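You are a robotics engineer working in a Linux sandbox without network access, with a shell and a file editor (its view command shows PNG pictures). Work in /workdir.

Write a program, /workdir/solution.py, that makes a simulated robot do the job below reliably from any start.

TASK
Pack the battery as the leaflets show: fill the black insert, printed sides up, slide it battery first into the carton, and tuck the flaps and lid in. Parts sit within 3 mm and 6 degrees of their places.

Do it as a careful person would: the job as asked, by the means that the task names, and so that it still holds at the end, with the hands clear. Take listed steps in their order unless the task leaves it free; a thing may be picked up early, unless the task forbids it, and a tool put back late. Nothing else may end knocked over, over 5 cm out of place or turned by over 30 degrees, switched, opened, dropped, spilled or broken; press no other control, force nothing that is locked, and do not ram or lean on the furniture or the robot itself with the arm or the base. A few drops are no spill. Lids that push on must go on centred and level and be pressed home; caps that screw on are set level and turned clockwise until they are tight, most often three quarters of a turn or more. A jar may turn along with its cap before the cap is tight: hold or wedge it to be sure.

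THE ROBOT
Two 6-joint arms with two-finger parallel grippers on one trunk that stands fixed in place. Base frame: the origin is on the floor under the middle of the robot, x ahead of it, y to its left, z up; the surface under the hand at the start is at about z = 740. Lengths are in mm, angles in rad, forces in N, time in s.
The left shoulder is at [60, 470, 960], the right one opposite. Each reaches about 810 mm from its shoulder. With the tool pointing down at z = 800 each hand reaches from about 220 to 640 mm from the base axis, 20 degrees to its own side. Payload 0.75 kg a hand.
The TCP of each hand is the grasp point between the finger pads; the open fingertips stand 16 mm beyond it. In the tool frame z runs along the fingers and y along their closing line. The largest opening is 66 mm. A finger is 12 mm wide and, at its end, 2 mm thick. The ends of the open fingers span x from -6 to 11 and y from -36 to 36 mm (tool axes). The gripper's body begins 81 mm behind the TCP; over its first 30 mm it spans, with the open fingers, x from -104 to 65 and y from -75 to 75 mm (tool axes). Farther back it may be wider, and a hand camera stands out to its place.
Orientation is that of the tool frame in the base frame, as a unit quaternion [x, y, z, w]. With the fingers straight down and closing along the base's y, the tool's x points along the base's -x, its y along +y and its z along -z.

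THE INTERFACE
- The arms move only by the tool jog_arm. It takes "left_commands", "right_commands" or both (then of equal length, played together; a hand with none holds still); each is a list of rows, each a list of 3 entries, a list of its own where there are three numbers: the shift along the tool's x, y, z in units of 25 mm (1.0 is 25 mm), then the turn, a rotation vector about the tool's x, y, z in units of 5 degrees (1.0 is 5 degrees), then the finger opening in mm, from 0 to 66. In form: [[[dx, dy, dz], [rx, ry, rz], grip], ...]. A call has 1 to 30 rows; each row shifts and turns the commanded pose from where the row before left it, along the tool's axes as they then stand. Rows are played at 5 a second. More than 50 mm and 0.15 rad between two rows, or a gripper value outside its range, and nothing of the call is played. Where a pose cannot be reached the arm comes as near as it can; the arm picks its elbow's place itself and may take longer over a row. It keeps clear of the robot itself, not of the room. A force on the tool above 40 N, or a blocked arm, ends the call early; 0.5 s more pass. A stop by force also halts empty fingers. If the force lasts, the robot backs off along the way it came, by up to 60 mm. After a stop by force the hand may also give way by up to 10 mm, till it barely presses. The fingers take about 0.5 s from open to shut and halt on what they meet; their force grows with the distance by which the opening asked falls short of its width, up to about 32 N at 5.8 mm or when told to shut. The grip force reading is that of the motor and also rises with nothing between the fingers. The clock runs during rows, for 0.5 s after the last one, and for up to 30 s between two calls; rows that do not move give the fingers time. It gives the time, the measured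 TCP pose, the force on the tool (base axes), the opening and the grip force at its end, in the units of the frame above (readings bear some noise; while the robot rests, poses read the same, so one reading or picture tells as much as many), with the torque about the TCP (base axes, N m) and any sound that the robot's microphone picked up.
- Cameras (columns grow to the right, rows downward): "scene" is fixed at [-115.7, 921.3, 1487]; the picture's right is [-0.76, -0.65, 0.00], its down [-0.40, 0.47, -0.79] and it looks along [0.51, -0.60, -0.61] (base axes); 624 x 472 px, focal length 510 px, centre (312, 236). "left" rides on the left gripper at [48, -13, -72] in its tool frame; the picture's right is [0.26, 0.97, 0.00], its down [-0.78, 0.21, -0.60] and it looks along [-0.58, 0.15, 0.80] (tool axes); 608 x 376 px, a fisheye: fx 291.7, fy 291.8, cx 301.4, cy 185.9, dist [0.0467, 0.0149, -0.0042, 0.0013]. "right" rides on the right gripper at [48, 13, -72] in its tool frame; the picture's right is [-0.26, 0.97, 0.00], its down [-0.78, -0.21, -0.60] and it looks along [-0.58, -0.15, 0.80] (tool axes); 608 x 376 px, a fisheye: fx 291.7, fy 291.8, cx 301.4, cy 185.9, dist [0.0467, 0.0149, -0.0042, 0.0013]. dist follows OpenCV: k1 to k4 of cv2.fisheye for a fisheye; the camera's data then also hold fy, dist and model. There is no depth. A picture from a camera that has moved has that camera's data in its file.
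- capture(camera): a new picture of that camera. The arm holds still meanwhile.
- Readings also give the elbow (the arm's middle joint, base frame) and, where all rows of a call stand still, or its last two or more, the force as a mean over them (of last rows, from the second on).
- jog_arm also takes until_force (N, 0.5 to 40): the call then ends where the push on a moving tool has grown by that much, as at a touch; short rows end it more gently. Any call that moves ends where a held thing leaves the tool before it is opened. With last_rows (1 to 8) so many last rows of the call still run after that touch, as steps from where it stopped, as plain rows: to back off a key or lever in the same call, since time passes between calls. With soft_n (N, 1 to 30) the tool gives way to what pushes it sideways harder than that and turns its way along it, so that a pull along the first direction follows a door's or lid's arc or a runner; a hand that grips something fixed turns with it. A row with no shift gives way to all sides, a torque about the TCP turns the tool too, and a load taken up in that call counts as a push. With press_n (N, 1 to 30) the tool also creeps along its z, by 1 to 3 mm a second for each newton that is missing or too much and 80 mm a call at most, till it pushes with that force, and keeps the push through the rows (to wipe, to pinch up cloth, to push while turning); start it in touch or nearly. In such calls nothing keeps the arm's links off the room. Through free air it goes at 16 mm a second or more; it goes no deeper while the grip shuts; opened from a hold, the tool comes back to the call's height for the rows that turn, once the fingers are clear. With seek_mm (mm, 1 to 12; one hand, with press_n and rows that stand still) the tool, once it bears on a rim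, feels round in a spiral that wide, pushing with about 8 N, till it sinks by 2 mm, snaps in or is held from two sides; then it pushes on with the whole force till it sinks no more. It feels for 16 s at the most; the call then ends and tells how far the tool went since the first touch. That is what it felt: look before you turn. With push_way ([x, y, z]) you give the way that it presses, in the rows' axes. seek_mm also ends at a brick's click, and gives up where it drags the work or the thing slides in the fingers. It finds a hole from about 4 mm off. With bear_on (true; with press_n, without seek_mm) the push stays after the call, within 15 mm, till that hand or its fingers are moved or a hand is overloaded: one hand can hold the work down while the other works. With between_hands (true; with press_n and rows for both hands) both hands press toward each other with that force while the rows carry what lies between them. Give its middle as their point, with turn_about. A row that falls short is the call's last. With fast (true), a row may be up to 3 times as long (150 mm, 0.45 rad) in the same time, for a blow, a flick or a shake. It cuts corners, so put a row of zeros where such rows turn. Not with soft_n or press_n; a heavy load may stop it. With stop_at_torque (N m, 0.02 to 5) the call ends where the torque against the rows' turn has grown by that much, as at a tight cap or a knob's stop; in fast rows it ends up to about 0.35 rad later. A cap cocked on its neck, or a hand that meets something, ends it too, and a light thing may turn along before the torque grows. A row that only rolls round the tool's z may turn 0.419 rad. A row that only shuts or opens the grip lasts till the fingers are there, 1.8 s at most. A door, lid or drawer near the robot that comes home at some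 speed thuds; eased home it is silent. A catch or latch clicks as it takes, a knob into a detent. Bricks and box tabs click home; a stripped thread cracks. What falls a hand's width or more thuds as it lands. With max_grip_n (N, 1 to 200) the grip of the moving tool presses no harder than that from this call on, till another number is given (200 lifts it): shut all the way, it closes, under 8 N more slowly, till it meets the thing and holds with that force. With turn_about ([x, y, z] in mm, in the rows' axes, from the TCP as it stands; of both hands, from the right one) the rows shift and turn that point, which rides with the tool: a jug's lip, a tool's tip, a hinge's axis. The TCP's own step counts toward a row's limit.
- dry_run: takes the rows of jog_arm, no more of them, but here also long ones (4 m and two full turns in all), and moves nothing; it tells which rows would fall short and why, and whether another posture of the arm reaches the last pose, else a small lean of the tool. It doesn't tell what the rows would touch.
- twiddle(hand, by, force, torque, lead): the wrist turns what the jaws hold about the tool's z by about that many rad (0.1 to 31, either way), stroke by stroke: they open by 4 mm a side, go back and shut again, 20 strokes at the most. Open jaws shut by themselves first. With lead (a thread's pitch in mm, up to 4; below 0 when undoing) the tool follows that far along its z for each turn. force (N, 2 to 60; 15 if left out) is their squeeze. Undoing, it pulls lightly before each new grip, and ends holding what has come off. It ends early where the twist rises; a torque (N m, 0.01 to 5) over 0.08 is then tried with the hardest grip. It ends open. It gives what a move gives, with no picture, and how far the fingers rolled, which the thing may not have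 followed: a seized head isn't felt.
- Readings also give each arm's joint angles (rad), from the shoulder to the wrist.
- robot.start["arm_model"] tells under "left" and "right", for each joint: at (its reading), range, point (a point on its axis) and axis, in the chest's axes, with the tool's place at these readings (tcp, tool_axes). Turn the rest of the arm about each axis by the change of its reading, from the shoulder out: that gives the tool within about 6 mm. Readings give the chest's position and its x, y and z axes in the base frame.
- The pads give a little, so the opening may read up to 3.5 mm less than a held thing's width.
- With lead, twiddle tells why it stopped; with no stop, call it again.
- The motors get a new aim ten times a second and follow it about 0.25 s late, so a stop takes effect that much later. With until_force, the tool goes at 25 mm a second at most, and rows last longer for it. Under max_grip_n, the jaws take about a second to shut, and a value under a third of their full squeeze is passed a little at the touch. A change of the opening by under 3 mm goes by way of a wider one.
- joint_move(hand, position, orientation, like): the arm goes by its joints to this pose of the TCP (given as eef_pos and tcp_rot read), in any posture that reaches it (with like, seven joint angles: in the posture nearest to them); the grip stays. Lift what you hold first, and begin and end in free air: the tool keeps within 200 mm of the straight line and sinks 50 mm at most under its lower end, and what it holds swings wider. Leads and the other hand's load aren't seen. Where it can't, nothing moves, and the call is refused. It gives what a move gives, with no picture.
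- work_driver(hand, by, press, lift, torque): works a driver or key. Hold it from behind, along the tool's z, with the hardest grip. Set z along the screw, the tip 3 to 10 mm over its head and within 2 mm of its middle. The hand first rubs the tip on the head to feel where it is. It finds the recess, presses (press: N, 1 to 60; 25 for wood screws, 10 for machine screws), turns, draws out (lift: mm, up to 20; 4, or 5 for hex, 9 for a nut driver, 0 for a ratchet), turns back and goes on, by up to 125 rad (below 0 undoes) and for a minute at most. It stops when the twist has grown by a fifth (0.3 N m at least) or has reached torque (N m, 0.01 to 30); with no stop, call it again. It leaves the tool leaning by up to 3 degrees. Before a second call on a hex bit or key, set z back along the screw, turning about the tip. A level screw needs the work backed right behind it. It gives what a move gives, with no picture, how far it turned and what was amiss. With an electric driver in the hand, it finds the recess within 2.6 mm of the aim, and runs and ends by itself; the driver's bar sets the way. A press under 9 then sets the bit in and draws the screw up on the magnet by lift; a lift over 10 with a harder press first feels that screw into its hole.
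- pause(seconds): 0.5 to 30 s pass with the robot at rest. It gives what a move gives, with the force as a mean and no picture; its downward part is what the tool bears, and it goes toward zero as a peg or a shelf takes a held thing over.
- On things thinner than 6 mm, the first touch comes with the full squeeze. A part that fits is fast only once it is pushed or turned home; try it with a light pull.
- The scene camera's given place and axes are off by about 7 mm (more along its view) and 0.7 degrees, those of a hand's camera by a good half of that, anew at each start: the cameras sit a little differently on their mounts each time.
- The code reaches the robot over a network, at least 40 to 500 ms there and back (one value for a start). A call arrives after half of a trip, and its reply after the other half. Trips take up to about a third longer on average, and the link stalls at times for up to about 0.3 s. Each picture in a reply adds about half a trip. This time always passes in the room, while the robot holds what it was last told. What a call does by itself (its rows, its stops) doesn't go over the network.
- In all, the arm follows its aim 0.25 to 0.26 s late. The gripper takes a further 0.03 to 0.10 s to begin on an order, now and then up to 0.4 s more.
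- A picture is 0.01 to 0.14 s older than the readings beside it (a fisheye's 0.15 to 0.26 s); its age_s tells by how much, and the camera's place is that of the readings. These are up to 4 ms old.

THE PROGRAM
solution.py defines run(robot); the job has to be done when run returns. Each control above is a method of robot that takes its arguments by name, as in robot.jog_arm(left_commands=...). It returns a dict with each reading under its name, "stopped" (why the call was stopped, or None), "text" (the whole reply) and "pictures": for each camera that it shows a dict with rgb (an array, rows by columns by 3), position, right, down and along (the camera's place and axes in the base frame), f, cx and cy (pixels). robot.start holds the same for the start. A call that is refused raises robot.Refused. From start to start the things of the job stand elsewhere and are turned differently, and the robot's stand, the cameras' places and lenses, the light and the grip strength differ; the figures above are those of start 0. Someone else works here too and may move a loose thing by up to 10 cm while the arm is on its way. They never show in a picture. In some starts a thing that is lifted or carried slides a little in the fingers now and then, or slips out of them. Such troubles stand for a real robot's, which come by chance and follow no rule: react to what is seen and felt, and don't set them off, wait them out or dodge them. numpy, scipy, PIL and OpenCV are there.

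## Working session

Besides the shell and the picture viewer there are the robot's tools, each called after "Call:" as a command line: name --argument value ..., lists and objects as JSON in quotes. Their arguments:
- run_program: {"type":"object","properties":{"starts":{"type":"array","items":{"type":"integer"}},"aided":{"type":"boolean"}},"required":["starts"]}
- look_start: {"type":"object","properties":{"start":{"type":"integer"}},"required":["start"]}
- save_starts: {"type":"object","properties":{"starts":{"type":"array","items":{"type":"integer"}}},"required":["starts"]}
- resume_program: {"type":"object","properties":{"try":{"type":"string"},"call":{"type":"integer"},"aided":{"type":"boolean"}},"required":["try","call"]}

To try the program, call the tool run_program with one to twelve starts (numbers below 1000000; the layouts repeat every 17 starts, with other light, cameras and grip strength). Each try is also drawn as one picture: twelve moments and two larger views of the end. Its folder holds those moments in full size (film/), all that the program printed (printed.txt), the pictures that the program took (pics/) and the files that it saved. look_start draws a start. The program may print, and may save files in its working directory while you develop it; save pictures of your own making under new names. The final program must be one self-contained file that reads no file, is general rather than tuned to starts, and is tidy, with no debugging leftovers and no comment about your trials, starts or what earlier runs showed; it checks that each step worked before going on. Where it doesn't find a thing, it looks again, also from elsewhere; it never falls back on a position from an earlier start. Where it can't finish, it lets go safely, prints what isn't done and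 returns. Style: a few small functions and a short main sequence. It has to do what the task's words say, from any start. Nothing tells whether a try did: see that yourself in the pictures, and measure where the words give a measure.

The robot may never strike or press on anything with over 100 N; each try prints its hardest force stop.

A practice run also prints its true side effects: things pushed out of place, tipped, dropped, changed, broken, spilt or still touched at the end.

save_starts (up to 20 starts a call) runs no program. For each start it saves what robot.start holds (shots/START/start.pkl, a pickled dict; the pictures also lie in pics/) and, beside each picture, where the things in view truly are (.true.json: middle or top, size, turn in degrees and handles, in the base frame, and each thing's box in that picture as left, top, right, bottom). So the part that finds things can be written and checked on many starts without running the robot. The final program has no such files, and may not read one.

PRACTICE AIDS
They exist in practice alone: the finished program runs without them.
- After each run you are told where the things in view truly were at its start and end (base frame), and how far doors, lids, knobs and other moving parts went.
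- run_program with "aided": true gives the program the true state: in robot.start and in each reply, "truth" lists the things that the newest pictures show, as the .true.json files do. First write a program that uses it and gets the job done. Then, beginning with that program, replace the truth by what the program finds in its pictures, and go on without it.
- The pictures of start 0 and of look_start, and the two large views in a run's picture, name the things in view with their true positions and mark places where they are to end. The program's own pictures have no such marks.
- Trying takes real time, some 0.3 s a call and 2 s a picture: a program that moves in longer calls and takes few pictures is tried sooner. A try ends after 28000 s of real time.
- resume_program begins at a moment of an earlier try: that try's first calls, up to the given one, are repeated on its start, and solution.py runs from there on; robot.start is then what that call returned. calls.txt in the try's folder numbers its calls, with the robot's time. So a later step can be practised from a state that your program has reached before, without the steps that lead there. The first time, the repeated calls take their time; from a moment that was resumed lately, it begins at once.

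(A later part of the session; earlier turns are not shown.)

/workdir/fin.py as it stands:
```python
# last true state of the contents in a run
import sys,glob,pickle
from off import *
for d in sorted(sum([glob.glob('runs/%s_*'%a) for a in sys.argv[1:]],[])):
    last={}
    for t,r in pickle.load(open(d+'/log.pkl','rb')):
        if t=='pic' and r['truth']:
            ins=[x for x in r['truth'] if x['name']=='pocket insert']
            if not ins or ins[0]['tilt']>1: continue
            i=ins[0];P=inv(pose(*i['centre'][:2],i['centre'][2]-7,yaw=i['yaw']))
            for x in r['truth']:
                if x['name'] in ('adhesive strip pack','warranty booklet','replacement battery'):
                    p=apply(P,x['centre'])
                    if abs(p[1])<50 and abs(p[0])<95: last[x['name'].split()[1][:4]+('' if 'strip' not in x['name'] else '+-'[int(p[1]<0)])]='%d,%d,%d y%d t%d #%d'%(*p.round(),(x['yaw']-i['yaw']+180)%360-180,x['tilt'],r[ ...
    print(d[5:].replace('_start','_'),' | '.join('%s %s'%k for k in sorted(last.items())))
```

Call:
run_program --starts '[2000,2001,2003,2004,2006,2007,2008,2009,2012,2015]' --aided true

```text
start 2000: the program ran to its end; ended at 603 s after 313 calls; force stops 0; side effects: none; picture: runs/080_start2000/film.png
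truly, at the start (base frame, mm): pocket insert middle [389.0, -64.0, 747.0], turned 91.0 degrees; replacement battery middle [568.0, 184.0, 762.0], turned -96.0 degrees; warranty booklet middle [548.0, -5.0, 761.0], turned -96.0 degrees; adhesive strip pack middle [528.0, 88.0, 761.0], turned -96.0 degrees; adhesive strip pack middle [587.0, 81.0, 761.0], turned -96.0 degrees; open battery carton middle [470.0, 390.0, 780.0], turned 180.0 degrees; folded red t-shirt middle [520.0, 848.0, 769.0], turned -89.0 degrees; folded grey t-shirt middle [516.0, 838.0, 749.0], turned -91.0 degrees; parts rest middle [559.0, 94.0, 750.0], turned -96.0 degrees
truly, at the end (base frame, mm): open battery carton middle [469.0, 390.0, 780.0], turned 180.0 degrees; tuck tongue middle [469.0, 294.0, 788.0], turned to -7.4 degrees (shut -20.0, open 90.0); carton lid middle [469.0, 288.0, 780.0], turned to 11.5 degrees (shut 0.0, open 175.0); white cell nest middle [625.0, -388.0, 746.0], turned -90.0 degrees; blue cell nest middle [625.0, -473.0, 746.0], turned -90.0 degrees; yellow cell nest middle [625.0, -558.0, 746.0], turned -90.0 degrees
truly, parts that move: dust flap turns from 0 (shut) to 150 (open) degrees: 105 at the start, 5.7 to 105 on the way, 5.7 at the end; carton lid turns from 0 (shut) to 175 (open) degrees: 100 at the start, -0 to 100.5 on the way, 11.5 at the end; tuck tongue turns from -20 (shut) to 90 (open) degrees: 80 at the start, -25 to 80.1 on the way, -7.4 at the end; dust flap turns from 0 (shut) to 150 (open) degrees: 105 at the start, -0 to 105 on the way, 5.7 at the end; dust flap turns from 0 (shut) to 150 (open) degrees: 105 at the start, 105 to 105 on the way, 105 at the end; dust flap turns from 0 (shut) to 150 (open) degrees: 105 at the start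, 105 to 105 on the way, 105 at the end; dust flap turns from 0 (shut) to 150 (open) degrees: 105 at the start, 105 to 105 on the way, 105 at the end; dust flap turns from 0 (shut) to 150 (open) degrees: 105 at the start, 105 to 105 on the way, 105 at the end
#258 Trying again: the insert is not held
#311 The battery is packed.
END insert [471.0, 389.0, 779.0] -90.0 0 | batt [-41.   0.   9.] y0 t0 | book [49. -1.  8.] y0 t0 | stri [ 49. -18.   5.] y0 t0

start 2001: the program ran to its end; ended at 465 s after 257 calls; force stops 0; side effects: none; picture: runs/080_start2001/film.png
truly, at the start (base frame, mm): pocket insert middle [301.0, 131.0, 747.0], turned -65.0 degrees; replacement battery middle [520.0, 231.0, 762.0], turned -92.0 degrees; warranty booklet middle [515.0, 41.0, 761.0], turned -92.0 degrees; adhesive strip pack middle [488.0, 132.0, 761.0], turned -92.0 degrees; open battery carton middle [370.0, 440.0, 780.0], turned 180.0 degrees; dust flap middle [426.0, 332.0, 781.0], turned to 105.0 degrees (shut 0.0, open 150.0); carton lid middle [370.0, 331.0, 769.0], turned to 100.0 degrees (shut 0.0, open 175.0); tuck tongue middle [370.0, 316.0, 768.0], turned to 80.0 degrees (shut -20.0, open 90.0); dust flap middle [314.0, 332.0, 781.0], turned to 105.0 degrees (shut 0.0, open 150.0); parts rest middle [518.0, 141.0, 750.0], turned -92.0 degrees; leaflet middle [712.0, 483.0, 873.0], turned -94.0 degrees; leaflet middle [689.0, 35.0, 873.0], turned -90.0 degrees
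truly, at the end (base frame, mm): open battery carton middle [370.0, 440.0, 780.0], turned -180.0 degrees; tuck tongue middle [370.0, 344.0, 788.0], turned to -7.1 degrees (shut -20.0, open 90.0); carton lid middle [370.0, 338.0, 780.0], turned to 11.1 degrees (shut 0.0, open 175.0); blue cell nest middle [525.0, -423.0, 746.0], turned -90.0 degrees; yellow cell nest middle [525.0, -508.0, 746.0], turned -90.0 degrees; white cell nest middle [525.0, -338.0, 746.0], turned -90.0 degrees; short sample battery middle [675.0, -425.0, 762.0], turned 0.0 degrees; leaflet middle [712.0, 483.0, 873.0], turned -94.0 degrees; long sample battery middle [675.0, -503.0, 762.0], turned 0.0 degrees; slim sample battery middle [675.0, -347.0, 762.0], turned 0.0 degrees; cell rest middle [675.0, -425.0, 750.0], turned -90.0 degrees; parts rest middle [518.0, 141.0, 750.0], turned -92.0 degrees
truly, parts that move: dust flap turns from 0 (shut) to 150 (open) degrees: 105 at the start, 105 to 105 on the way, 105 at the end; carton lid turns from 0 (shut) to 175 (open) degrees: 100 at the start, -0 to 100.3 on the way, 11.1 at the end; tuck tongue turns from -20 (shut) to 90 (open) degrees: 80 at the start, -25 to 80.1 on the way, -7.1 at the end; dust flap turns from 0 (shut) to 150 (open) degrees: 105 at the start, -0 to 105 on the way, 5.6 at the end; dust flap turns from 0 (shut) to 150 (open) degrees: 105 at the start, 5.6 to 105 on the way, 5.6 at the end; dust flap turns from 0 (shut) to 150 (open) degrees: 105 at the start, -0 to 105 on the way, 5.6 at the end; dust flap turns from 0 (shut) to 150 (open) degrees: 105 at the start, 105 to 105 on the way, 105 at the end; dust flap turns from 0 (shut) to 150 (open) degrees: 105 at the start, 105 to 105 on the way, 105 at the end
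#255 The battery is packed.
END insert [369.0, 439.0, 779.0] -90.0 0 | book [50.  1.  8.] y0 t0

start 2003: the program ran to its end; ended at 528 s after 275 calls; force stops 0; side effects: none; picture: runs/080_start2003/film.png
truly, at the start (base frame, mm): pocket insert middle [332.0, 37.0, 747.0], turned 90.0 degrees; replacement battery middle [459.0, 208.0, 762.0], turned -88.0 degrees; warranty booklet middle [467.0, 19.0, 761.0], turned -88.0 degrees; adhesive strip pack middle [433.0, 107.0, 761.0], turned -88.0 degrees; adhesive strip pack middle [493.0, 110.0, 761.0], turned -88.0 degrees; open battery carton middle [320.0, 440.0, 780.0], turned 180.0 degrees; tuck tongue middle [320.0, 316.0, 768.0], turned to 80.0 degrees (shut -20.0, open 90.0); dust flap middle [376.0, 332.0, 781.0], turned to 105.0 degrees (shut 0.0, open 150.0); parts rest middle [463.0, 118.0, 750.0], turned -88.0 degrees; dust flap middle [264.0, 332.0, 781.0], turned to 105.0 degrees (shut 0.0, open 150.0); carton lid middle [320.0, 331.0, 769.0], turned to 100.0 degrees (shut 0.0, open 175.0); leaflet middle [676.0, 15.0, 873.0], turned -85.0 degrees; white cell nest middle [475.0, -338.0, 746.0], turned -90.0 degrees
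truly, at the end (base frame, mm): open battery carton middle [320.0, 440.0, 780.0], turned 180.0 degrees; tuck tongue middle [320.0, 343.0, 788.0], turned to -7.4 degrees (shut -20.0, open 90.0); carton lid middle [320.0, 338.0, 780.0], turned to 11.6 degrees (shut 0.0, open 175.0); blue cell nest middle [475.0, -423.0, 746.0], turned -90.0 degrees; yellow cell nest middle [475.0, -508.0, 746.0], turned -90.0 degrees; white cell nest middle [475.0, -338.0, 746.0], turned -90.0 degrees; short sample battery middle [625.0, -425.0, 762.0], turned 0.0 degrees; leaflet middle [666.0, 482.0, 873.0], turned -97.0 degrees; long sample battery middle [625.0, -503.0, 762.0], turned 0.0 degrees; slim sample battery middle [625.0, -347.0, 762.0], turned 0.0 degrees; cell rest middle [625.0, -425.0, 750.0], turned -90.0 degrees; parts rest middle [463.0, 118.0, 750.0], turned -88.0 degrees
truly, parts that move: tuck tongue turns from -20 (shut) to 90 (open) degrees: 80 at the start, -25 to 80.1 on the way, -7.4 at the end; dust flap turns from 0 (shut) to 150 (open) degrees: 105 at the start, -0 to 105 on the way, 5.7 at the end; dust flap turns from 0 (shut) to 150 (open) degrees: 105 at the start, 105 to 105 on the way, 105 at the end; carton lid turns from 0 (shut) to 175 (open) degrees: 100 at the start, -0 to 100.2 on the way, 11.6 at the end; dust flap turns from 0 (shut) to 150 (open) degrees: 105 at the start, 105 to 105 on the way, 105 at the end; dust flap turns from 0 (shut) to 150 (open) degrees: 105 at the start, -0 to 105 on the way, 5.7 at the end; dust flap turns from 0 (shut) to 150 (open) degrees: 105 at the start, 105 to 105 on the way, 105 at the end; dust flap turns from 0 (shut) to 150 (open) degrees: 105 at the start, 105 to 105 on the way, 105 at the end
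#273 The battery is packed.
END insert [321.0, 439.0, 779.0] -91.0 0 | batt [-40.   0.   9.] y0 t0 | book [49.  1.  8.] y0 t0

start 2004: the program ran to its end; ended at 574 s after 291 calls; force stops 0; side effects: none; picture: runs/080_start2004/film.png
truly, at the start (base frame, mm): pocket insert middle [353.0, 66.0, 747.0], turned 75.0 degrees; replacement battery middle [530.0, 178.0, 762.0], turned -85.0 degrees; warranty booklet middle [547.0, -11.0, 761.0], turned -85.0 degrees; adhesive strip pack middle [509.0, 76.0, 761.0], turned -85.0 degrees; adhesive strip pack middle [569.0, 81.0, 761.0], turned -85.0 degrees; open battery carton middle [420.0, 490.0, 780.0], turned 180.0 degrees; dust flap middle [364.0, 382.0, 781.0], turned to 105.0 degrees (shut 0.0, open 150.0); tuck tongue middle [420.0, 366.0, 768.0], turned to 80.0 degrees (shut -20.0, open 90.0); carton lid middle [420.0, 381.0, 769.0], turned to 100.0 degrees (shut 0.0, open 175.0); dust flap middle [476.0, 382.0, 781.0], turned to 105.0 degrees (shut 0.0, open 150.0); parts rest middle [538.0, 88.0, 750.0], turned -85.0 degrees; white cell nest middle [575.0, -288.0, 746.0], turned -90.0 degrees
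truly, at the end (base frame, mm): open battery carton middle [420.0, 490.0, 780.0], turned 180.0 degrees; tuck tongue middle [420.0, 394.0, 788.0], turned to -7.4 degrees (shut -20.0, open 90.0); carton lid middle [420.0, 388.0, 780.0], turned to 11.5 degrees (shut 0.0, open 175.0); yellow cell nest middle [575.0, -458.0, 746.0], turned -90.0 degrees; blue cell nest middle [575.0, -373.0, 746.0], turned -90.0 degrees; white cell nest middle [575.0, -288.0, 746.0], turned -90.0 degrees; leaflet middle [689.0, 530.0, 873.0], turned -87.0 degrees
truly, parts that move: dust flap turns from 0 (shut) to 150 (open) degrees: 105 at the start, -0 to 105 on the way, 5.7 at the end; tuck tongue turns from -20 (shut) to 90 (open) degrees: 80 at the start, -25 to 80.1 on the way, -7.4 at the end; carton lid turns from 0 (shut) to 175 (open) degrees: 100 at the start, -0 to 100.5 on the way, 11.5 at the end; dust flap turns from 0 (shut) to 150 (open) degrees: 105 at the start, 105 to 105 on the way, 105 at the end; dust flap turns from 0 (shut) to 150 (open) degrees: 105 at the start, 105 to 105 on the way, 105 at the end; dust flap turns from 0 (shut) to 150 (open) degrees: 105 at the start, -0 to 105 on the way, 5.7 at the end
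#289 The battery is packed.
END insert [421.0, 489.0, 779.0] -90.0 0 | batt [-39.  -1.   9.] y0 t0 | book [51.  0.  8.] y0 t0

start 2006: the program ran to its end; ended at 470 s after 255 calls; force stops 0; side effects: none; picture: runs/080_start2006/film.png
truly, at the start (base frame, mm): pocket insert middle [276.0, 124.0, 747.0], turned 93.0 degrees; replacement battery middle [418.0, 294.0, 762.0], turned -81.0 degrees; warranty booklet middle [446.0, 106.0, 761.0], turned -81.0 degrees; adhesive strip pack middle [403.0, 191.0, 761.0], turned -81.0 degrees; adhesive strip pack middle [462.0, 200.0, 761.0], turned -81.0 degrees; open battery carton middle [370.0, 490.0, 780.0], turned 180.0 degrees; dust flap middle [425.0, 382.0, 781.0], turned to 105.0 degrees (shut 0.0, open 150.0); carton lid middle [369.0, 381.0, 769.0], turned to 100.0 degrees (shut 0.0, open 175.0); tuck tongue middle [369.0, 366.0, 768.0], turned to 80.0 degrees (shut -20.0, open 90.0); dust flap middle [313.0, 383.0, 781.0], turned to 105.0 degrees (shut 0.0, open 150.0); parts rest middle [431.0, 205.0, 750.0], turned -81.0 degrees; leaflet middle [723.0, 527.0, 873.0], turned -95.0 degrees; leaflet middle [670.0, 57.0, 873.0], turned -90.0 degrees; white cell nest middle [525.0, -288.0, 746.0], turned -90.0 degrees
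truly, at the end (base frame, mm): open battery carton middle [371.0, 490.0, 780.0], turned 180.0 degrees; tuck tongue middle [371.0, 394.0, 788.0], turned to -7.4 degrees (shut -20.0, open 90.0); carton lid middle [371.0, 388.0, 780.0], turned to 11.5 degrees (shut 0.0, open 175.0); yellow cell nest middle [525.0, -458.0, 746.0], turned -90.0 degrees; blue cell nest middle [525.0, -373.0, 746.0], turned -90.0 degrees; white cell nest middle [525.0, -288.0, 746.0], turned -90.0 degrees; parts rest middle [431.0, 205.0, 750.0], turned -81.0 degrees; long sample battery middle [675.0, -453.0, 762.0], turned 0.0 degrees; short sample battery middle [675.0, -375.0, 762.0], turned 0.0 degrees; cell rest middle [675.0, -375.0, 750.0], turned -90.0 degrees; slim sample battery middle [675.0, -297.0, 762.0], turned 0.0 degrees; leaflet middle [723.0, 527.0, 873.0], turned -95.0 degrees
truly, parts that move: dust flap turns from 0 (shut) to 150 (open) degrees: 105 at the start, 105 to 105 on the way, 105 at the end; carton lid turns from 0 (shut) to 175 (open) degrees: 100 at the start, -0 to 100.1 on the way, 11.5 at the end; tuck tongue turns from -20 (shut) to 90 (open) degrees: 80 at the start, -25 to 80 on the way, -7.4 at the end; dust flap turns from 0 (shut) to 150 (open) degrees: 105 at the start, 105 to 105 on the way, 105 at the end; dust flap turns from 0 (shut) to 150 (open) degrees: 105 at the start, 105 to 105 on the way, 105 at the end; dust flap turns from 0 (shut) to 150 (open) degrees: 105 at the start, 105 to 105 on the way, 105 at the end; dust flap turns from 0 (shut) to 150 (open) degrees: 105 at the start, 105 to 105 on the way, 105 at the end; dust flap turns from 0 (shut) to 150 (open) degrees: 105 at the start, 105 to 105 on the way, 105 at the end
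#253 The battery is packed.
END insert [371.0, 489.0, 779.0] -90.0 0 | batt [-40.   1.   9.] y0 t0 | book [51.  0.  8.] y0 t0 | stri [ 51. -19.   5.] y0 t0

start 2007: the program ran to its end; ended at 507 s after 255 calls; force stops 0; side effects: none; picture: runs/080_start2007/film.png
truly, at the start (base frame, mm): pocket insert middle [335.0, 31.0, 747.0], turned -99.0 degrees; replacement battery middle [479.0, 58.0, 762.0], turned -88.0 degrees; warranty booklet middle [487.0, -132.0, 761.0], turned -88.0 degrees; adhesive strip pack middle [453.0, -43.0, 761.0], turned -88.0 degrees; adhesive strip pack middle [513.0, -41.0, 761.0], turned -88.0 degrees; open battery carton middle [370.0, 340.0, 780.0], turned 180.0 degrees; tuck tongue middle [370.0, 216.0, 768.0], turned to 80.0 degrees (shut -20.0, open 90.0); carton lid middle [370.0, 231.0, 769.0], turned to 100.0 degrees (shut 0.0, open 175.0); dust flap middle [426.0, 232.0, 781.0], turned to 105.0 degrees (shut 0.0, open 150.0); parts rest middle [483.0, -32.0, 750.0], turned -88.0 degrees; leaflet middle [675.0, -81.0, 873.0], turned -88.0 degrees; white cell nest middle [525.0, -438.0, 746.0], turned -90.0 degrees; blue cell nest middle [525.0, -523.0, 746.0], turned -90.0 degrees; slim sample battery middle [675.0, -447.0, 762.0], turned 0.0 degrees
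truly, at the end (base frame, mm): open battery carton middle [370.0, 340.0, 780.0], turned 180.0 degrees; tuck tongue middle [370.0, 244.0, 788.0], turned to -7.2 degrees (shut -20.0, open 90.0); carton lid middle [370.0, 238.0, 780.0], turned to 11.3 degrees (shut 0.0, open 175.0); white cell nest middle [525.0, -438.0, 746.0], turned -90.0 degrees; blue cell nest middle [525.0, -523.0, 746.0], turned -90.0 degrees; yellow cell nest middle [525.0, -608.0, 746.0], turned -90.0 degrees; slim sample battery middle [675.0, -447.0, 762.0], turned 0.0 degrees; short sample battery middle [675.0, -525.0, 762.0], turned 0.0 degrees; cell rest middle [675.0, -525.0, 750.0], turned -90.0 degrees; leaflet middle [736.0, 385.0, 873.0], turned -91.0 degrees; folded red t-shirt middle [420.0, 798.0, 769.0], turned -89.0 degrees; long sample battery middle [675.0, -603.0, 762.0], turned 0.0 degrees
truly, parts that move: tuck tongue turns from -20 (shut) to 90 (open) degrees: 80 at the start, -25 to 80.1 on the way, -7.2 at the end; carton lid turns from 0 (shut) to 175 (open) degrees: 100 at the start, -0 to 102 on the way, 11.3 at the end; dust flap turns from 0 (shut) to 150 (open) degrees: 105 at the start, 105 to 105 on the way, 105 at the end; dust flap turns from 0 (shut) to 150 (open) degrees: 105 at the start, -0 to 105 on the way, 39 at the end; dust flap turns from 0 (shut) to 150 (open) degrees: 105 at the start, -0 to 105 on the way, 5.6 at the end; dust flap turns from 0 (shut) to 150 (open) degrees: 105 at the start, 5.6 to 105 on the way, 5.6 at the end; dust flap turns from 0 (shut) to 150 (open) degrees: 1.7 at the start, 1.7 to 1.7 on the way, 1.7 at the end; dust flap turns from 0 (shut) to 150 (open) degrees: 1.7 at the start, 1.7 to 1.7 on the way, 1.7 at the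 end
#253 The battery is packed.
END insert [371.0, 339.0, 779.0] -90.0 0 | batt [-41.   0.   9.] y-1 t0 | book [50. -1.  8.] y0 t0

start 2008: the program ran to its end; ended at 558 s after 296 calls; force stops 0; side effects: none; picture: runs/080_start2008/film.png
truly, at the start (base frame, mm): pocket insert middle [345.0, -54.0, 747.0], turned 83.0 degrees; replacement battery middle [489.0, 77.0, 762.0], turned -93.0 degrees; warranty booklet middle [480.0, -113.0, 761.0], turned -93.0 degrees; adhesive strip pack middle [454.0, -22.0, 761.0], turned -93.0 degrees; adhesive strip pack middle [514.0, -25.0, 761.0], turned -93.0 degrees; open battery carton middle [370.0, 440.0, 780.0], turned 180.0 degrees; white cell nest middle [525.0, -338.0, 746.0], turned -90.0 degrees; blue cell nest middle [525.0, -423.0, 746.0], turned -90.0 degrees; parts rest middle [485.0, -13.0, 750.0], turned -93.0 degrees; tuck tongue middle [370.0, 316.0, 768.0], turned to 80.0 degrees (shut -20.0, open 90.0); carton lid middle [370.0, 331.0, 769.0], turned to 100.0 degrees (shut 0.0, open 175.0); dust flap middle [426.0, 332.0, 781.0], turned to 105.0 degrees (shut 0.0, open 150.0); slim sample battery middle [675.0, -347.0, 762.0], turned 0.0 degrees; yellow cell nest middle [525.0, -508.0, 746.0], turned -90.0 degrees; short sample battery middle [675.0, -425.0, 762.0], turned 0.0 degrees; cell rest middle [675.0, -425.0, 750.0], turned -90.0 degrees
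truly, at the end (base frame, mm): open battery carton middle [369.0, 440.0, 780.0], turned 180.0 degrees; tuck tongue middle [369.0, 343.0, 788.0], turned to -7.4 degrees (shut -20.0, open 90.0); carton lid middle [369.0, 338.0, 780.0], turned to 11.6 degrees (shut 0.0, open 175.0); leaflet middle [603.0, 482.0, 873.0], turned -97.0 degrees; blue cell nest middle [525.0, -423.0, 746.0], turned -90.0 degrees; yellow cell nest middle [525.0, -508.0, 746.0], turned -90.0 degrees; white cell nest middle [525.0, -338.0, 746.0], turned -90.0 degrees; short sample battery middle [675.0, -425.0, 762.0], turned 0.0 degrees; long sample battery middle [675.0, -503.0, 762.0], turned 0.0 degrees; slim sample battery middle [675.0, -347.0, 762.0], turned 0.0 degrees; cell rest middle [675.0, -425.0, 750.0], turned -90.0 degrees
truly, parts that move: tuck tongue turns from -20 (shut) to 90 (open) degrees: 80 at the start, -25 to 80.1 on the way, -7.4 at the end; carton lid turns from 0 (shut) to 175 (open) degrees: 100 at the start, -0 to 100.2 on the way, 11.6 at the end; dust flap turns from 0 (shut) to 150 (open) degrees: 105 at the start, 5.7 to 107.5 on the way, 5.7 at the end; dust flap turns from 0 (shut) to 150 (open) degrees: 105 at the start, 105 to 105 on the way, 105 at the end; dust flap turns from 0 (shut) to 150 (open) degrees: 105 at the start, 28.1 to 107.5 on the way, 28.1 at the end; dust flap turns from 0 (shut) to 150 (open) degrees: 105 at the start, -0 to 107.6 on the way, 5.7 at the end; dust flap turns from 0 (shut) to 150 (open) degrees: 105 at the start, 105 to 105 on the way, 105 at the end; dust flap turns from 0 (shut) to 150 (open) degrees: 107.6 at the start, 107.6 to 107.6 on the way, 107.6 at the end
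#294 The battery is packed.
END insert [370.0, 439.0, 779.0] -90.0 0 | batt [-40.   0.   9.] y0 t0 | book [50.  0.  8.] y0 t0

start 2009: the program ran to its end; ended at 1249 s after 568 calls; force stops 0; side effects: none; picture: runs/080_start2009/film.png
truly, at the start (base frame, mm): pocket insert middle [255.0, 59.0, 747.0], turned -95.0 degrees; replacement battery middle [392.0, 47.0, 762.0], turned -79.0 degrees; warranty booklet middle [430.0, -139.0, 761.0], turned -79.0 degrees; adhesive strip pack middle [383.0, -57.0, 761.0], turned -79.0 degrees; adhesive strip pack middle [441.0, -45.0, 761.0], turned -79.0 degrees; open battery carton middle [320.0, 340.0, 780.0], turned 180.0 degrees; dust flap middle [376.0, 232.0, 781.0], turned to 105.0 degrees (shut 0.0, open 150.0); tuck tongue middle [320.0, 216.0, 768.0], turned to 80.0 degrees (shut -20.0, open 90.0); dust flap middle [264.0, 232.0, 781.0], turned to 105.0 degrees (shut 0.0, open 150.0); carton lid middle [320.0, 231.0, 769.0], turned to 100.0 degrees (shut 0.0, open 175.0); parts rest middle [410.0, -41.0, 750.0], turned -79.0 degrees; leaflet middle [672.0, -74.0, 873.0], turned -90.0 degrees
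truly, at the end (base frame, mm): pocket insert middle [273.0, -63.0, 747.0], turned -82.0 degrees; replacement battery middle [329.0, 46.0, 742.0], turned -81.0 degrees; warranty booklet middle [281.0, -114.0, 749.0], turned -82.0 degrees; open battery carton middle [320.0, 340.0, 780.0], turned 180.0 degrees; parts rest middle [418.0, -42.0, 750.0], turned -81.0 degrees; tuck tongue middle [320.0, 216.0, 768.0], turned to 80.0 degrees (shut -20.0, open 90.0); dust flap middle [376.0, 232.0, 781.0], turned to 105.0 degrees (shut 0.0, open 150.0); carton lid middle [320.0, 231.0, 769.0], turned to 100.0 degrees (shut 0.0, open 175.0); dust flap middle [264.0, 232.0, 781.0], turned to 105.0 degrees (shut 0.0, open 150.0); white cell nest middle [475.0, -438.0, 746.0], turned -90.0 degrees; blue cell nest middle [475.0, -523.0, 746.0], turned -90.0 degrees; yellow cell nest middle [475.0, -608.0, 746.0], turned -90.0 degrees; leaflet middle [672.0, -74.0, 873.0], turned -90.0 degrees; slim sample battery middle [625.0, -447.0, 762.0], turned 0.0 degrees; short sample battery middle [625.0, -525.0, 762.0], turned 0.0 degrees; cell rest middle [625.0, -525.0, 750.0], turned -90.0 degrees
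truly, parts that move: dust flap turns from 0 (shut) to 150 (open) degrees: 105 at the start, 105 to 105 on the way, 105 at the end; tuck tongue turns from -20 (shut) to 90 (open) degrees: 80 at the start, 80 to 80 on the way, 80 at the end; dust flap turns from 0 (shut) to 150 (open) degrees: 105 at the start, 105 to 105 on the way, 105 at the end; carton lid turns from 0 (shut) to 175 (open) degrees: 100 at the start, 100 to 100 on the way, 100 at the end; dust flap turns from 0 (shut) to 150 (open) degrees: 105 at the start, 105 to 105 on the way, 105 at the end
#165 Trying again: row 10 (left hand): the held thing left the tool
#180 Trying again: the battery had to be nudged
#195 Trying again: the battery is not where it was
#213 Trying again: the battery is not where it was
#227 Trying again: the battery is not where it was
#246 Trying again: the battery is not where it was
#266 Trying again: the battery is not where it was
#294 Trying again: the battery is not where it was
#337 Trying again: the battery is not where it was
#366 Trying again: the battery is not where it was
#379 Trying again: the battery is not where it was
#402 Trying again: the battery is not where it was
#415 Trying again: the battery is not where it was
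#428 Trying again: the battery is not where it was
#445 Trying again: the battery is not where it was
#468 Trying again: the battery is not where it was
#497 Trying again: the battery was not found
#526 Trying again: the battery was not found
#543 Trying again: the battery is not where it was
#566 Not done: load carton (the battery is not where it was)
END insert [273.0, -63.0, 747.0] -82.0 0 | batt [-100.   71.    2.] y1 t0 | book [52.  1.  9.] y0 t0

start 2012: the program ran to its end; ended at 486 s after 270 calls; force stops 0; side effects: none; picture: runs/080_start2012/film.png
truly, at the start (base frame, mm): pocket insert middle [270.0, 175.0, 747.0], turned -78.0 degrees; replacement battery middle [421.0, 94.0, 762.0], turned -87.0 degrees; warranty booklet middle [429.0, -95.0, 761.0], turned -87.0 degrees; adhesive strip pack middle [395.0, -7.0, 761.0], turned -87.0 degrees; adhesive strip pack middle [455.0, -4.0, 761.0], turned -87.0 degrees; open battery carton middle [320.0, 390.0, 780.0], turned 180.0 degrees; dust flap middle [376.0, 282.0, 781.0], turned to 105.0 degrees (shut 0.0, open 150.0); carton lid middle [320.0, 281.0, 769.0], turned to 100.0 degrees (shut 0.0, open 175.0); tuck tongue middle [320.0, 266.0, 768.0], turned to 80.0 degrees (shut -20.0, open 90.0); dust flap middle [264.0, 282.0, 781.0], turned to 105.0 degrees (shut 0.0, open 150.0); leaflet middle [633.0, 426.0, 873.0], turned -88.0 degrees; parts rest middle [425.0, 4.0, 750.0], turned -87.0 degrees; leaflet middle [615.0, -35.0, 873.0], turned -95.0 degrees; white cell nest middle [475.0, -388.0, 746.0], turned -90.0 degrees
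truly, at the end (base frame, mm): open battery carton middle [320.0, 390.0, 780.0], turned 180.0 degrees; tuck tongue middle [320.0, 294.0, 788.0], turned to -7.3 degrees (shut -20.0, open 90.0); carton lid middle [320.0, 288.0, 780.0], turned to 11.4 degrees (shut 0.0, open 175.0); white cell nest middle [475.0, -388.0, 746.0], turned -90.0 degrees; blue cell nest middle [475.0, -473.0, 746.0], turned -90.0 degrees; yellow cell nest middle [475.0, -558.0, 746.0], turned -90.0 degrees; leaflet middle [633.0, 426.0, 873.0], turned -88.0 degrees; slim sample battery middle [625.0, -397.0, 762.0], turned 0.0 degrees; short sample battery middle [625.0, -475.0, 762.0], turned 0.0 degrees; cell rest middle [625.0, -475.0, 750.0], turned -90.0 degrees; long sample battery middle [625.0, -553.0, 762.0], turned 0.0 degrees
truly, parts that move: dust flap turns from 0 (shut) to 150 (open) degrees: 105 at the start, 105 to 105 on the way, 105 at the end; carton lid turns from 0 (shut) to 175 (open) degrees: 100 at the start, -0 to 100.6 on the way, 11.4 at the end; tuck tongue turns from -20 (shut) to 90 (open) degrees: 80 at the start, -25 to 80.1 on the way, -7.3 at the end; dust flap turns from 0 (shut) to 150 (open) degrees: 105 at the start, -0 to 105 on the way, 5.7 at the end; dust flap turns from 0 (shut) to 150 (open) degrees: 105 at the start, 105 to 105 on the way, 105 at the end; dust flap turns from 0 (shut) to 150 (open) degrees: 105 at the start, 105 to 105 on the way, 105 at the end; dust flap turns from 0 (shut) to 150 (open) degrees: 105 at the start, -0 to 105 on the way, 5.7 at the end; dust flap turns from 0 (shut) to 150 (open) degrees: 105 at the start, 105 to 105 on the way, 105 at the end
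#268 The battery is packed.
END insert [321.0, 388.0, 779.0] -91.0 0 | batt [-40.  -1.   9.] y0 t0 | book [49.  1.  8.] y1 t0

start 2015: the program ran to its end; ended at 641 s after 307 calls; force stops 0; side effects: none; picture: runs/080_start2015/film.png
truly, at the start (base frame, mm): pocket insert middle [248.0, -57.0, 747.0], turned -103.0 degrees; replacement battery middle [434.0, 79.0, 762.0], turned -95.0 degrees; warranty booklet middle [417.0, -110.0, 761.0], turned -95.0 degrees; adhesive strip pack middle [395.0, -18.0, 761.0], turned -95.0 degrees; adhesive strip pack middle [455.0, -23.0, 761.0], turned -95.0 degrees; open battery carton middle [320.0, 340.0, 780.0], turned 180.0 degrees; parts rest middle [426.0, -10.0, 750.0], turned -95.0 degrees; dust flap middle [376.0, 232.0, 781.0], turned to 105.0 degrees (shut 0.0, open 150.0); tuck tongue middle [320.0, 216.0, 768.0], turned to 80.0 degrees (shut -20.0, open 90.0); carton lid middle [320.0, 231.0, 769.0], turned to 100.0 degrees (shut 0.0, open 175.0); dust flap middle [264.0, 232.0, 781.0], turned to 105.0 degrees (shut 0.0, open 150.0); leaflet middle [650.0, -89.0, 873.0], turned -89.0 degrees; white cell nest middle [475.0, -438.0, 746.0], turned -90.0 degrees; slim sample battery middle [625.0, -447.0, 762.0], turned 0.0 degrees; blue cell nest middle [475.0, -523.0, 746.0], turned -90.0 degrees
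truly, at the end (base frame, mm): open battery carton middle [320.0, 340.0, 780.0], turned -180.0 degrees; tuck tongue middle [320.0, 244.0, 788.0], turned to -7.4 degrees (shut -20.0, open 90.0); white cell nest middle [475.0, -438.0, 746.0], turned -90.0 degrees; carton lid middle [320.0, 238.0, 780.0], turned to 11.6 degrees (shut 0.0, open 175.0); blue cell nest middle [475.0, -523.0, 746.0], turned -90.0 degrees; yellow cell nest middle [475.0, -608.0, 746.0], turned -90.0 degrees; leaflet middle [629.0, 371.0, 873.0], turned -90.0 degrees; slim sample battery middle [625.0, -447.0, 762.0], turned 0.0 degrees; short sample battery middle [625.0, -525.0, 762.0], turned 0.0 degrees; cell rest middle [625.0, -525.0, 750.0], turned -90.0 degrees; long sample battery middle [625.0, -603.0, 762.0], turned 0.0 degrees; folded red t-shirt middle [370.0, 798.0, 769.0], turned -89.0 degrees; folded grey t-shirt middle [366.0, 788.0, 749.0], turned -91.0 degrees
truly, parts that move: dust flap turns from 0 (shut) to 150 (open) degrees: 105 at the start, -0 to 105 on the way, 37.1 at the end; tuck tongue turns from -20 (shut) to 90 (open) degrees: 80 at the start, -25 to 80 on the way, -7.4 at the end; carton lid turns from 0 (shut) to 175 (open) degrees: 100 at the start, -0 to 101 on the way, 11.6 at the end; dust flap turns from 0 (shut) to 150 (open) degrees: 105 at the start, -0 to 105 on the way, 5.7 at the end; dust flap turns from 0 (shut) to 150 (open) degrees: 105 at the start, 5.7 to 105 on the way, 5.7 at the end; dust flap turns from 0 (shut) to 150 (open) degrees: 105 at the start, 105 to 105 on the way, 105 at the end; dust flap turns from 0 (shut) to 150 (open) degrees: 105 at the start, 105 to 105 on the way, 105 at the end; dust flap turns from 0 (shut) to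 150 (open) degrees: 105 at the start, 1.7 to 105 on the way, 5.7 at the end
#30 Trying again: the insert is not where it was
#62 Trying again: the insert was not found
#305 The battery is packed.
END insert [320.0, 339.0, 779.0] -90.0 0 | batt [-39.   0.   9.] y1 t0 | book [50.  0.  8.] y0 t0
```

```bash
cd /workdir && python3 fin.py 080; cat notes.py | head -20; python3 notes.py 080_start2009 160 230 | cut -c1-170 | head -90
```

```text
080_2000 batt -41,0,9 y0 t0 #310 | book 49,-1,8 y0 t0 #310 | stri+ 49,17,5 y0 t0 #310 | stri- 49,-18,5 y0 t0 #310
080_2001 batt -40,-1,9 y1 t0 #254 | book 50,1,8 y0 t0 #254 | stri+ 49,18,5 y-1 t0 #122 | stri- 51,-18,5 y-1 t0 #122
080_2003 batt -40,0,9 y0 t0 #272 | book 49,1,8 y0 t0 #272 | stri+ 51,19,5 y0 t0 #272 | stri- 49,-16,5 y0 t0 #272
080_2004 batt -39,-1,9 y0 t0 #288 | book 51,0,8 y0 t0 #288 | stri+ 50,18,5 y1 t0 #149 | stri- 50,-18,5 y0 t0 #288
080_2006 batt -40,1,9 y0 t0 #252 | book 51,0,8 y0 t0 #252 | stri+ 49,16,5 y0 t0 #252 | stri- 51,-19,5 y0 t0 #252
080_2007 batt -41,0,9 y-1 t0 #252 | book 50,-1,8 y0 t0 #252 | stri+ 51,18,5 y0 t0 #252 | stri- 51,-18,5 y0 t0 #252
080_2008 batt -40,0,9 y0 t0 #293 | book 50,0,8 y0 t0 #293 | stri+ 51,18,5 y0 t0 #293 | stri- 50,-17,5 y0 t0 #293
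080_2009 book 52,1,9 y0 t0 #563 | stri+ 50,17,5 y1 t0 #563 | stri- 49,-16,5 y0 t0 #563
080_2012 batt -40,-1,9 y0 t0 #267 | book 49,1,8 y1 t0 #267 | stri+ 49,18,5 y0 t0 #267 | stri- 49,-18,5 y0 t0 #267
080_2015 batt -39,0,9 y1 t0 #304 | book 50,0,8 y0 t0 #304 | stri+ 50,18,5 y1 t0 #304 | stri- 51,-16,5 y0 t0 #304
import sys,pickle
a,b=(int(sys.argv[2]),int(sys.argv[3])) if len(sys.argv)>3 else (0,1e9)
for t,r in pickle.load(open('runs/%s/log.pkl'%sys.argv[1],'rb')):
    if t=='note' and a<=r['call']<=b: print('#%d'%r['call'],' '.join(r['text'].split()))
#160 jog_arm stopped in row 10 (left hand): the held thing left the tool; the commanded []
#162 fingers (36.0,) w 36.1 [ 0.11 -1.28 -0.46] F 0.1
#165 fingers (66,) w 65.9 [-0.08 0.17 1.64] F 0.0
#165 PRINT Trying again: the arm was stopped: stopped in row 10 (left hand): the held thing left the tool; the commanded pose is now the measured one
#166 track l insert False 0.78 184/213 [ 1.74 -17.81 -0.3 0.07 0.19 12.07]
#166 track l insert False 0.78 184/213 [ 1.74 -17.82 -0.3 0.06 0.19 12.07]
#166 track l insert False 0.78 184/213 [ 1.74 -17.82 -0.29 0.06 0.19 12.07]
#166 track l parts rest True 1.00 100/100 [-0.79 0.47 0.71 0.06 -0.09 -0.04]
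#169 track l insert True 0.95 243/252 [ 4.32 -17.39 1.36 -0.03 -0.07 11.82]
#169 track l parts rest True 1.00 57/57 [ 1.67 1.39 -0.53 -0.16 0. -0.09]
#169 track l battery True 0.92 198/208 [-0.09 -0.29 0.46 -0.84 0.47 0.15]
#169 track l battery True 0.92 198/208 [-0.01 -0.04 0.06 -0.07 0.08 0.03]
#169 ADOPT battery True [307.69 35. 748.45 -24.25 3.83 -66.36] -> [307.59 35.01 749.01 -25.1 4.33 -66.42] astray
#171 track l battery True 0.85 165/190 [ 0.27 1.64 -1.87 -0.36 -3.38 -0.99]
#172 fingers (0,) w 0.0 [ 0.3 0.22 -0.07] F 24.5
#176 fingers (66,) w 66.0 [0. 0. 0.] F 0.1
#180 fingers (66,) w 66.0 [ 0.25 -0.05 0.53] F 0.0
#180 PRINT Trying again: the battery had to be nudged
#181 track l insert True 1.00 100/100 [-2.15 -0.25 -0.59 -0.01 -0. -0.03]
#181 track l parts rest True 1.00 81/81 [ 3.09 8.28 1.26 0.22 -0.05 -2.98]
#183 track l insert True 0.99 219/220 [ 0.73 0.03 0.29 0.39 -0.19 -0.39]
#183 track l parts rest True 1.00 62/62 [-0.8 0.62 -0.33 -0.06 0.01 0.25]
#185 track l insert True 1.00 201/201 [-0.46 -0.89 -0.63 0.02 0.05 -0.16]
#185 track l parts rest True 1.00 70/70 [-0.3 0.07 -0.53 -0.06 0.01 0.14]
#187 track l carton True 0.94 127/132 [-1.63 4.44 0.71 -0.02 0.07 -0.36]
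#187 track l insert True 1.00 184/184 [-2.16 1.58 -1.17 0.19 0.05 0.04]
#187 track l parts rest True 1.00 54/54 [-0.42 -0.18 -0.29 -0.04 0.01 0.15]
#187 track l battery True 0.70 156/208 [ 0.07 -0.22 -0.48 -2.85 0.43 -0.07]
#187 track l battery True 0.70 156/208 [ 0.04 -0.07 -0.23 -1.09 -0.01 -0.02]
#187 ADOPT battery True [327.72 47.7 746.77 0.49 3.73 -80.83] -> [327.53 47.63 746.3 -2.21 4.16 -80.9 ] astray
#192 track r parts rest True 1.00 54/54 [ 0.11 2.55 0.42 0.06 0.08 -0.31]
#192 track r battery False 0.52 131/208 [ 1.35 -0.22 -3.96 -2.8 -2.36 -0.07]
#195 fingers (66,) w 65.8 [0. 0. 0.] F 0.1
#195 PRINT Trying again: the battery is not where it was
#196 track l carton True 0.97 122/124 [ 1.93 -0.02 -1.52 -0.04 -0.24 0.27]
#196 track l parts rest True 1.00 45/45 [ 0.02 -0.05 -0.66 -0.05 0.03 0.31]
#201 track l insert True 0.99 218/220 [ 2.55 0.58 3.52 0.4 -0.51 -0.06]
#201 track l parts rest True 1.00 61/61 [-0.32 0.75 -0.1 -0.02 -0. 0.11]
#203 track l insert True 1.00 202/202 [ 0.04 0.28 -0.14 0. 0. -0.1 ]
#203 track l parts rest True 1.00 71/71 [-0.12 0.02 -0.42 -0.05 0.01 0.05]
#205 track l carton True 1.00 110/110 [-0.7 0.22 0.07 0. 0.06 -0.39]
#205 track l insert True 0.99 181/182 [-1.09 0.43 -0.39 0.13 0.03 0. ]
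#205 track l parts rest True 1.00 61/61 [-0.02 -0.44 -0.6 -0.05 0.01 0.07]
#205 track l battery True 0.70 173/208 [-0.94 1.06 3.31 2.81 0.52 -0.26]
#205 track l battery True 0.69 173/208 [-0.58 0.73 1.98 1.6 0.42 -0.16]
#205 ADOPT battery True [330.97 49.39 752.9 2.12 5.25 -81.64] -> [331.82 50.19 756.47 5.04 5.77 -81.86] astray
#210 track r parts rest True 1.00 72/72 [ 0.49 -0.94 -0.38 -0.13 -0.38 0.15]
#210 track r battery False 0.51 113/208 [ 2.48 -2.53 1.58 6.64 -1.06 1.62]
#213 fingers (66,) w 65.8 [-0.25 -0. 0.44] F 0.0
#213 PRINT Trying again: the battery is not where it was
#214 track l carton True 0.96 124/127 [ 1.69 -0.35 -1.72 -0.04 -0.29 0.29]
#214 track l parts rest True 0.89 40/40 [-0.04 -0.19 -0.41 -0.04 0.02 0.18]
#219 track l carton True 0.95 115/118 [-2.03 2.72 2.71 0.23 0.41 0.06]
#219 track l insert True 0.99 209/211 [ 0.48 1.26 1.16 0.17 -0.22 0.21]
#219 track l parts rest True 1.00 56/56 [-0.53 -0.03 -0.32 -0.06 0.01 0.01]
#219 track l battery True 0.69 155/208 [ 0.29 -0.44 -1.69 -2.47 -0.45 0.13]
#219 track l battery True 0.69 155/208 [ 0.08 -0.15 -0.55 -1.41 -0.22 0.02]
#219 ADOPT battery True [328.39 48.06 749.36 5.25 5.58 -80.9 ] -> [328.11 47.88 747.55 2.69 5.11 -80.8 ] astray
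#224 track r parts rest True 1.00 60/60 [ 0.21 -0.33 -0.18 -0.03 -0.05 -0.07]
#224 track r battery False 0.60 124/208 [ 1.55 0.19 1.02 -7.43 -13.61 1.49]
#227 fingers (66,) w 65.8 [ 0.34 -0.04 0.99] F 0.0
#227 PRINT Trying again: the battery is not where it was
#228 track l carton True 0.97 123/125 [ 2.27 -0.76 -1.75 -0.05 -0.3 0.12]
#228 track l parts rest True 1.00 46/46 [ 0.28 0.09 -0.64 -0.06 0.03 0.27]
```

```bash
cd /workdir && cat trh.py; cat sf.py; python3 trh.py 080_start2009 160 230 | cut -c1-200 | head -40
```

```text
# true poses of the job's things whenever they change: trh.py run from to
import sys,pickle
last={}
for t,r in pickle.load(open('runs/%s/log.pkl'%sys.argv[1],'rb')):
    if t=='pic' and r['truth'] and int(sys.argv[2])<=r['call']<=int(sys.argv[3]):
        for x in r['truth']:
            if x['name'] in ('pocket insert','adhesive strip pack','warranty booklet','replacement battery','open battery carton'):
                k=(x['name'],tuple(x['centre']),x.get('tilt'))
                if k not in last: last[k]=1;print(r['call'],x['name'].split()[1],x['centre'],x.get('yaw'),'tilt',x.get('tilt'),x.get('foot_top_z'))
# sf.py run:call ... : pictures with the last fit of each shape
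from off import *
import sys
SH={s.name:s for s in (INSERT,REST,STRIP,BOOKLET,BATTERY,CARTON)};ims=[];s=1
for a in sys.argv[1:]:
    if ':' not in a: s=float(a);continue
    run,n=a.split(':');run=run.replace('_','_start');n=int(n);L=pickle.load(open('runs/%s/log.pkl'%run,'rb'))
    r=[r for t,r in L if t=='pic' and r['call']<=n][-1];n=r['call']
    arm=Arm(Rb,r['side']);arm.camera=r['camera'];v=View(arm,r['picture'])
    for h in finger_hulls(r['width']): v.hide(inv(arm.camera),h)
    im=cv2.resize((255*(r['picture']['rgb']/255.)**.7).astype(np.uint8),None,fx=s,fy=s,interpolation=cv2.INTER_CUBIC)
    for f in {f['shape']:f for t,f in L if t=='fit' and f['call']==n}.values(): draw(v,f['T'],SH[f['shape']].edges,im,s)
    cv2.putText(im,'%s #%d'%(run,n),(3,14),0,.5,(255,255,0));ims.append(im)
save(tile(ims,max(1,int(2/s+.3))))
166 insert [266.0, -21.0, 747.0] -67.0 tilt 0 [740.0, 754.0]
166 battery [310.0, 37.0, 750.0] -67.0 tilt 25 [740.0, 760.0]
166 booklet [286.0, -67.0, 749.0] -68.0 tilt 0 [747.0, 750.0]
166 strip [270.0, -74.0, 745.0] -68.0 tilt 0 [744.0, 746.0]
166 strip [302.0, -62.0, 745.0] -68.0 tilt 0 [744.0, 746.0]
166 battery [320.0, 340.0, 780.0] 180.0 tilt 0 [770.0, 790.0]
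177 battery [329.0, 46.0, 742.0] -81.0 tilt 0 [740.0, 745.0]
```

```bash
cd /workdir && python3 notes.py 080_start2009 135 160 | cut -c1-170; python3 trh.py 080_start2009 0 160 | tail -8; python3 sf.py 080_2009:166 080_2009:169 080_2009:187 080_2009:192 080_2009:205 080_2009:224
```

```text
#139 settle 8 [ 0.04 -0.07 0.64] [-0.08 -0.27 -0.15]
#140 fingers (60.6,) w 60.5 [0.14 0.91 0.01] F 0.1
#142 fingers (66,) w 65.8 [0. 0. 0.] F 0.0
#143 track r insert True 1.00 162/162 [ 0.16 -0.97 -1.31 -0.17 -0.19 0.38]
#143 misfit booklet True [-0.49 -0.67 -0.14 -0.53 0.05 0.36] 0.98 154/158
#147 track l parts rest True 1.00 113/113 [-2.62 1.55 -0.16 -0.12 -0.3 0. ]
#147 track l battery True 0.95 199/208 [ 3.66 -0.7 1.47 0.11 0.13 0.06]
#149 track l parts rest True 1.00 101/101 [-0.05 -0.42 0.26 -0.05 -0.12 -0. ]
#149 track l battery True 0.93 192/208 [ 0.39 -0.08 0.42 -0.02 0.07 0.03]
#150 fingers (51,) w 50.8 [0.86 0.66 0.91] F 0.1
#153 settle 2 [0.41 0.55 0.78] [-0.02 0.2 0.11]
#157 fingers (31, 15) w 36.0 [-0.44 -0.11 0.9 ] F 12.5
#157 GRASP left battery level [390.08 45.81 761.17 0.01 -0.02 -77.94] grip [ 0. 0. 0.33 0. 10. 0. ] got [1.02 0. 2.46]
#159 hold battery w 36.0 0.84 76/95 [ 1.29 -0.21 -1.39 -0.61 -10.55 0.38] hand [ 0.45 0.17 3.83 0.68 20.34 -0.06]
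#160 jog_arm stopped in row 10 (left hand): the held thing left the tool; the commanded []
96 strip [280.0, -86.0, 780.0] -79.0 tilt 1 [778.0, 781.0]
98 strip [276.0, -73.0, 761.0] -79.0 tilt 1 [759.0, 762.0]
110 strip [276.0, -70.0, 745.0] -79.0 tilt 0 [744.0, 746.0]
126 booklet [432.0, -138.0, 773.0] -79.0 tilt 1 [771.0, 775.0]
128 booklet [307.0, -62.0, 786.0] -79.0 tilt 1 [785.0, 788.0]
130 booklet [290.0, -68.0, 767.0] -79.0 tilt 1 [765.0, 769.0]
143 booklet [292.0, -66.0, 749.0] -78.0 tilt 0 [747.0, 750.0]
159 battery [393.0, 46.0, 769.0] -78.0 tilt 12 [758.0, 781.0]
```

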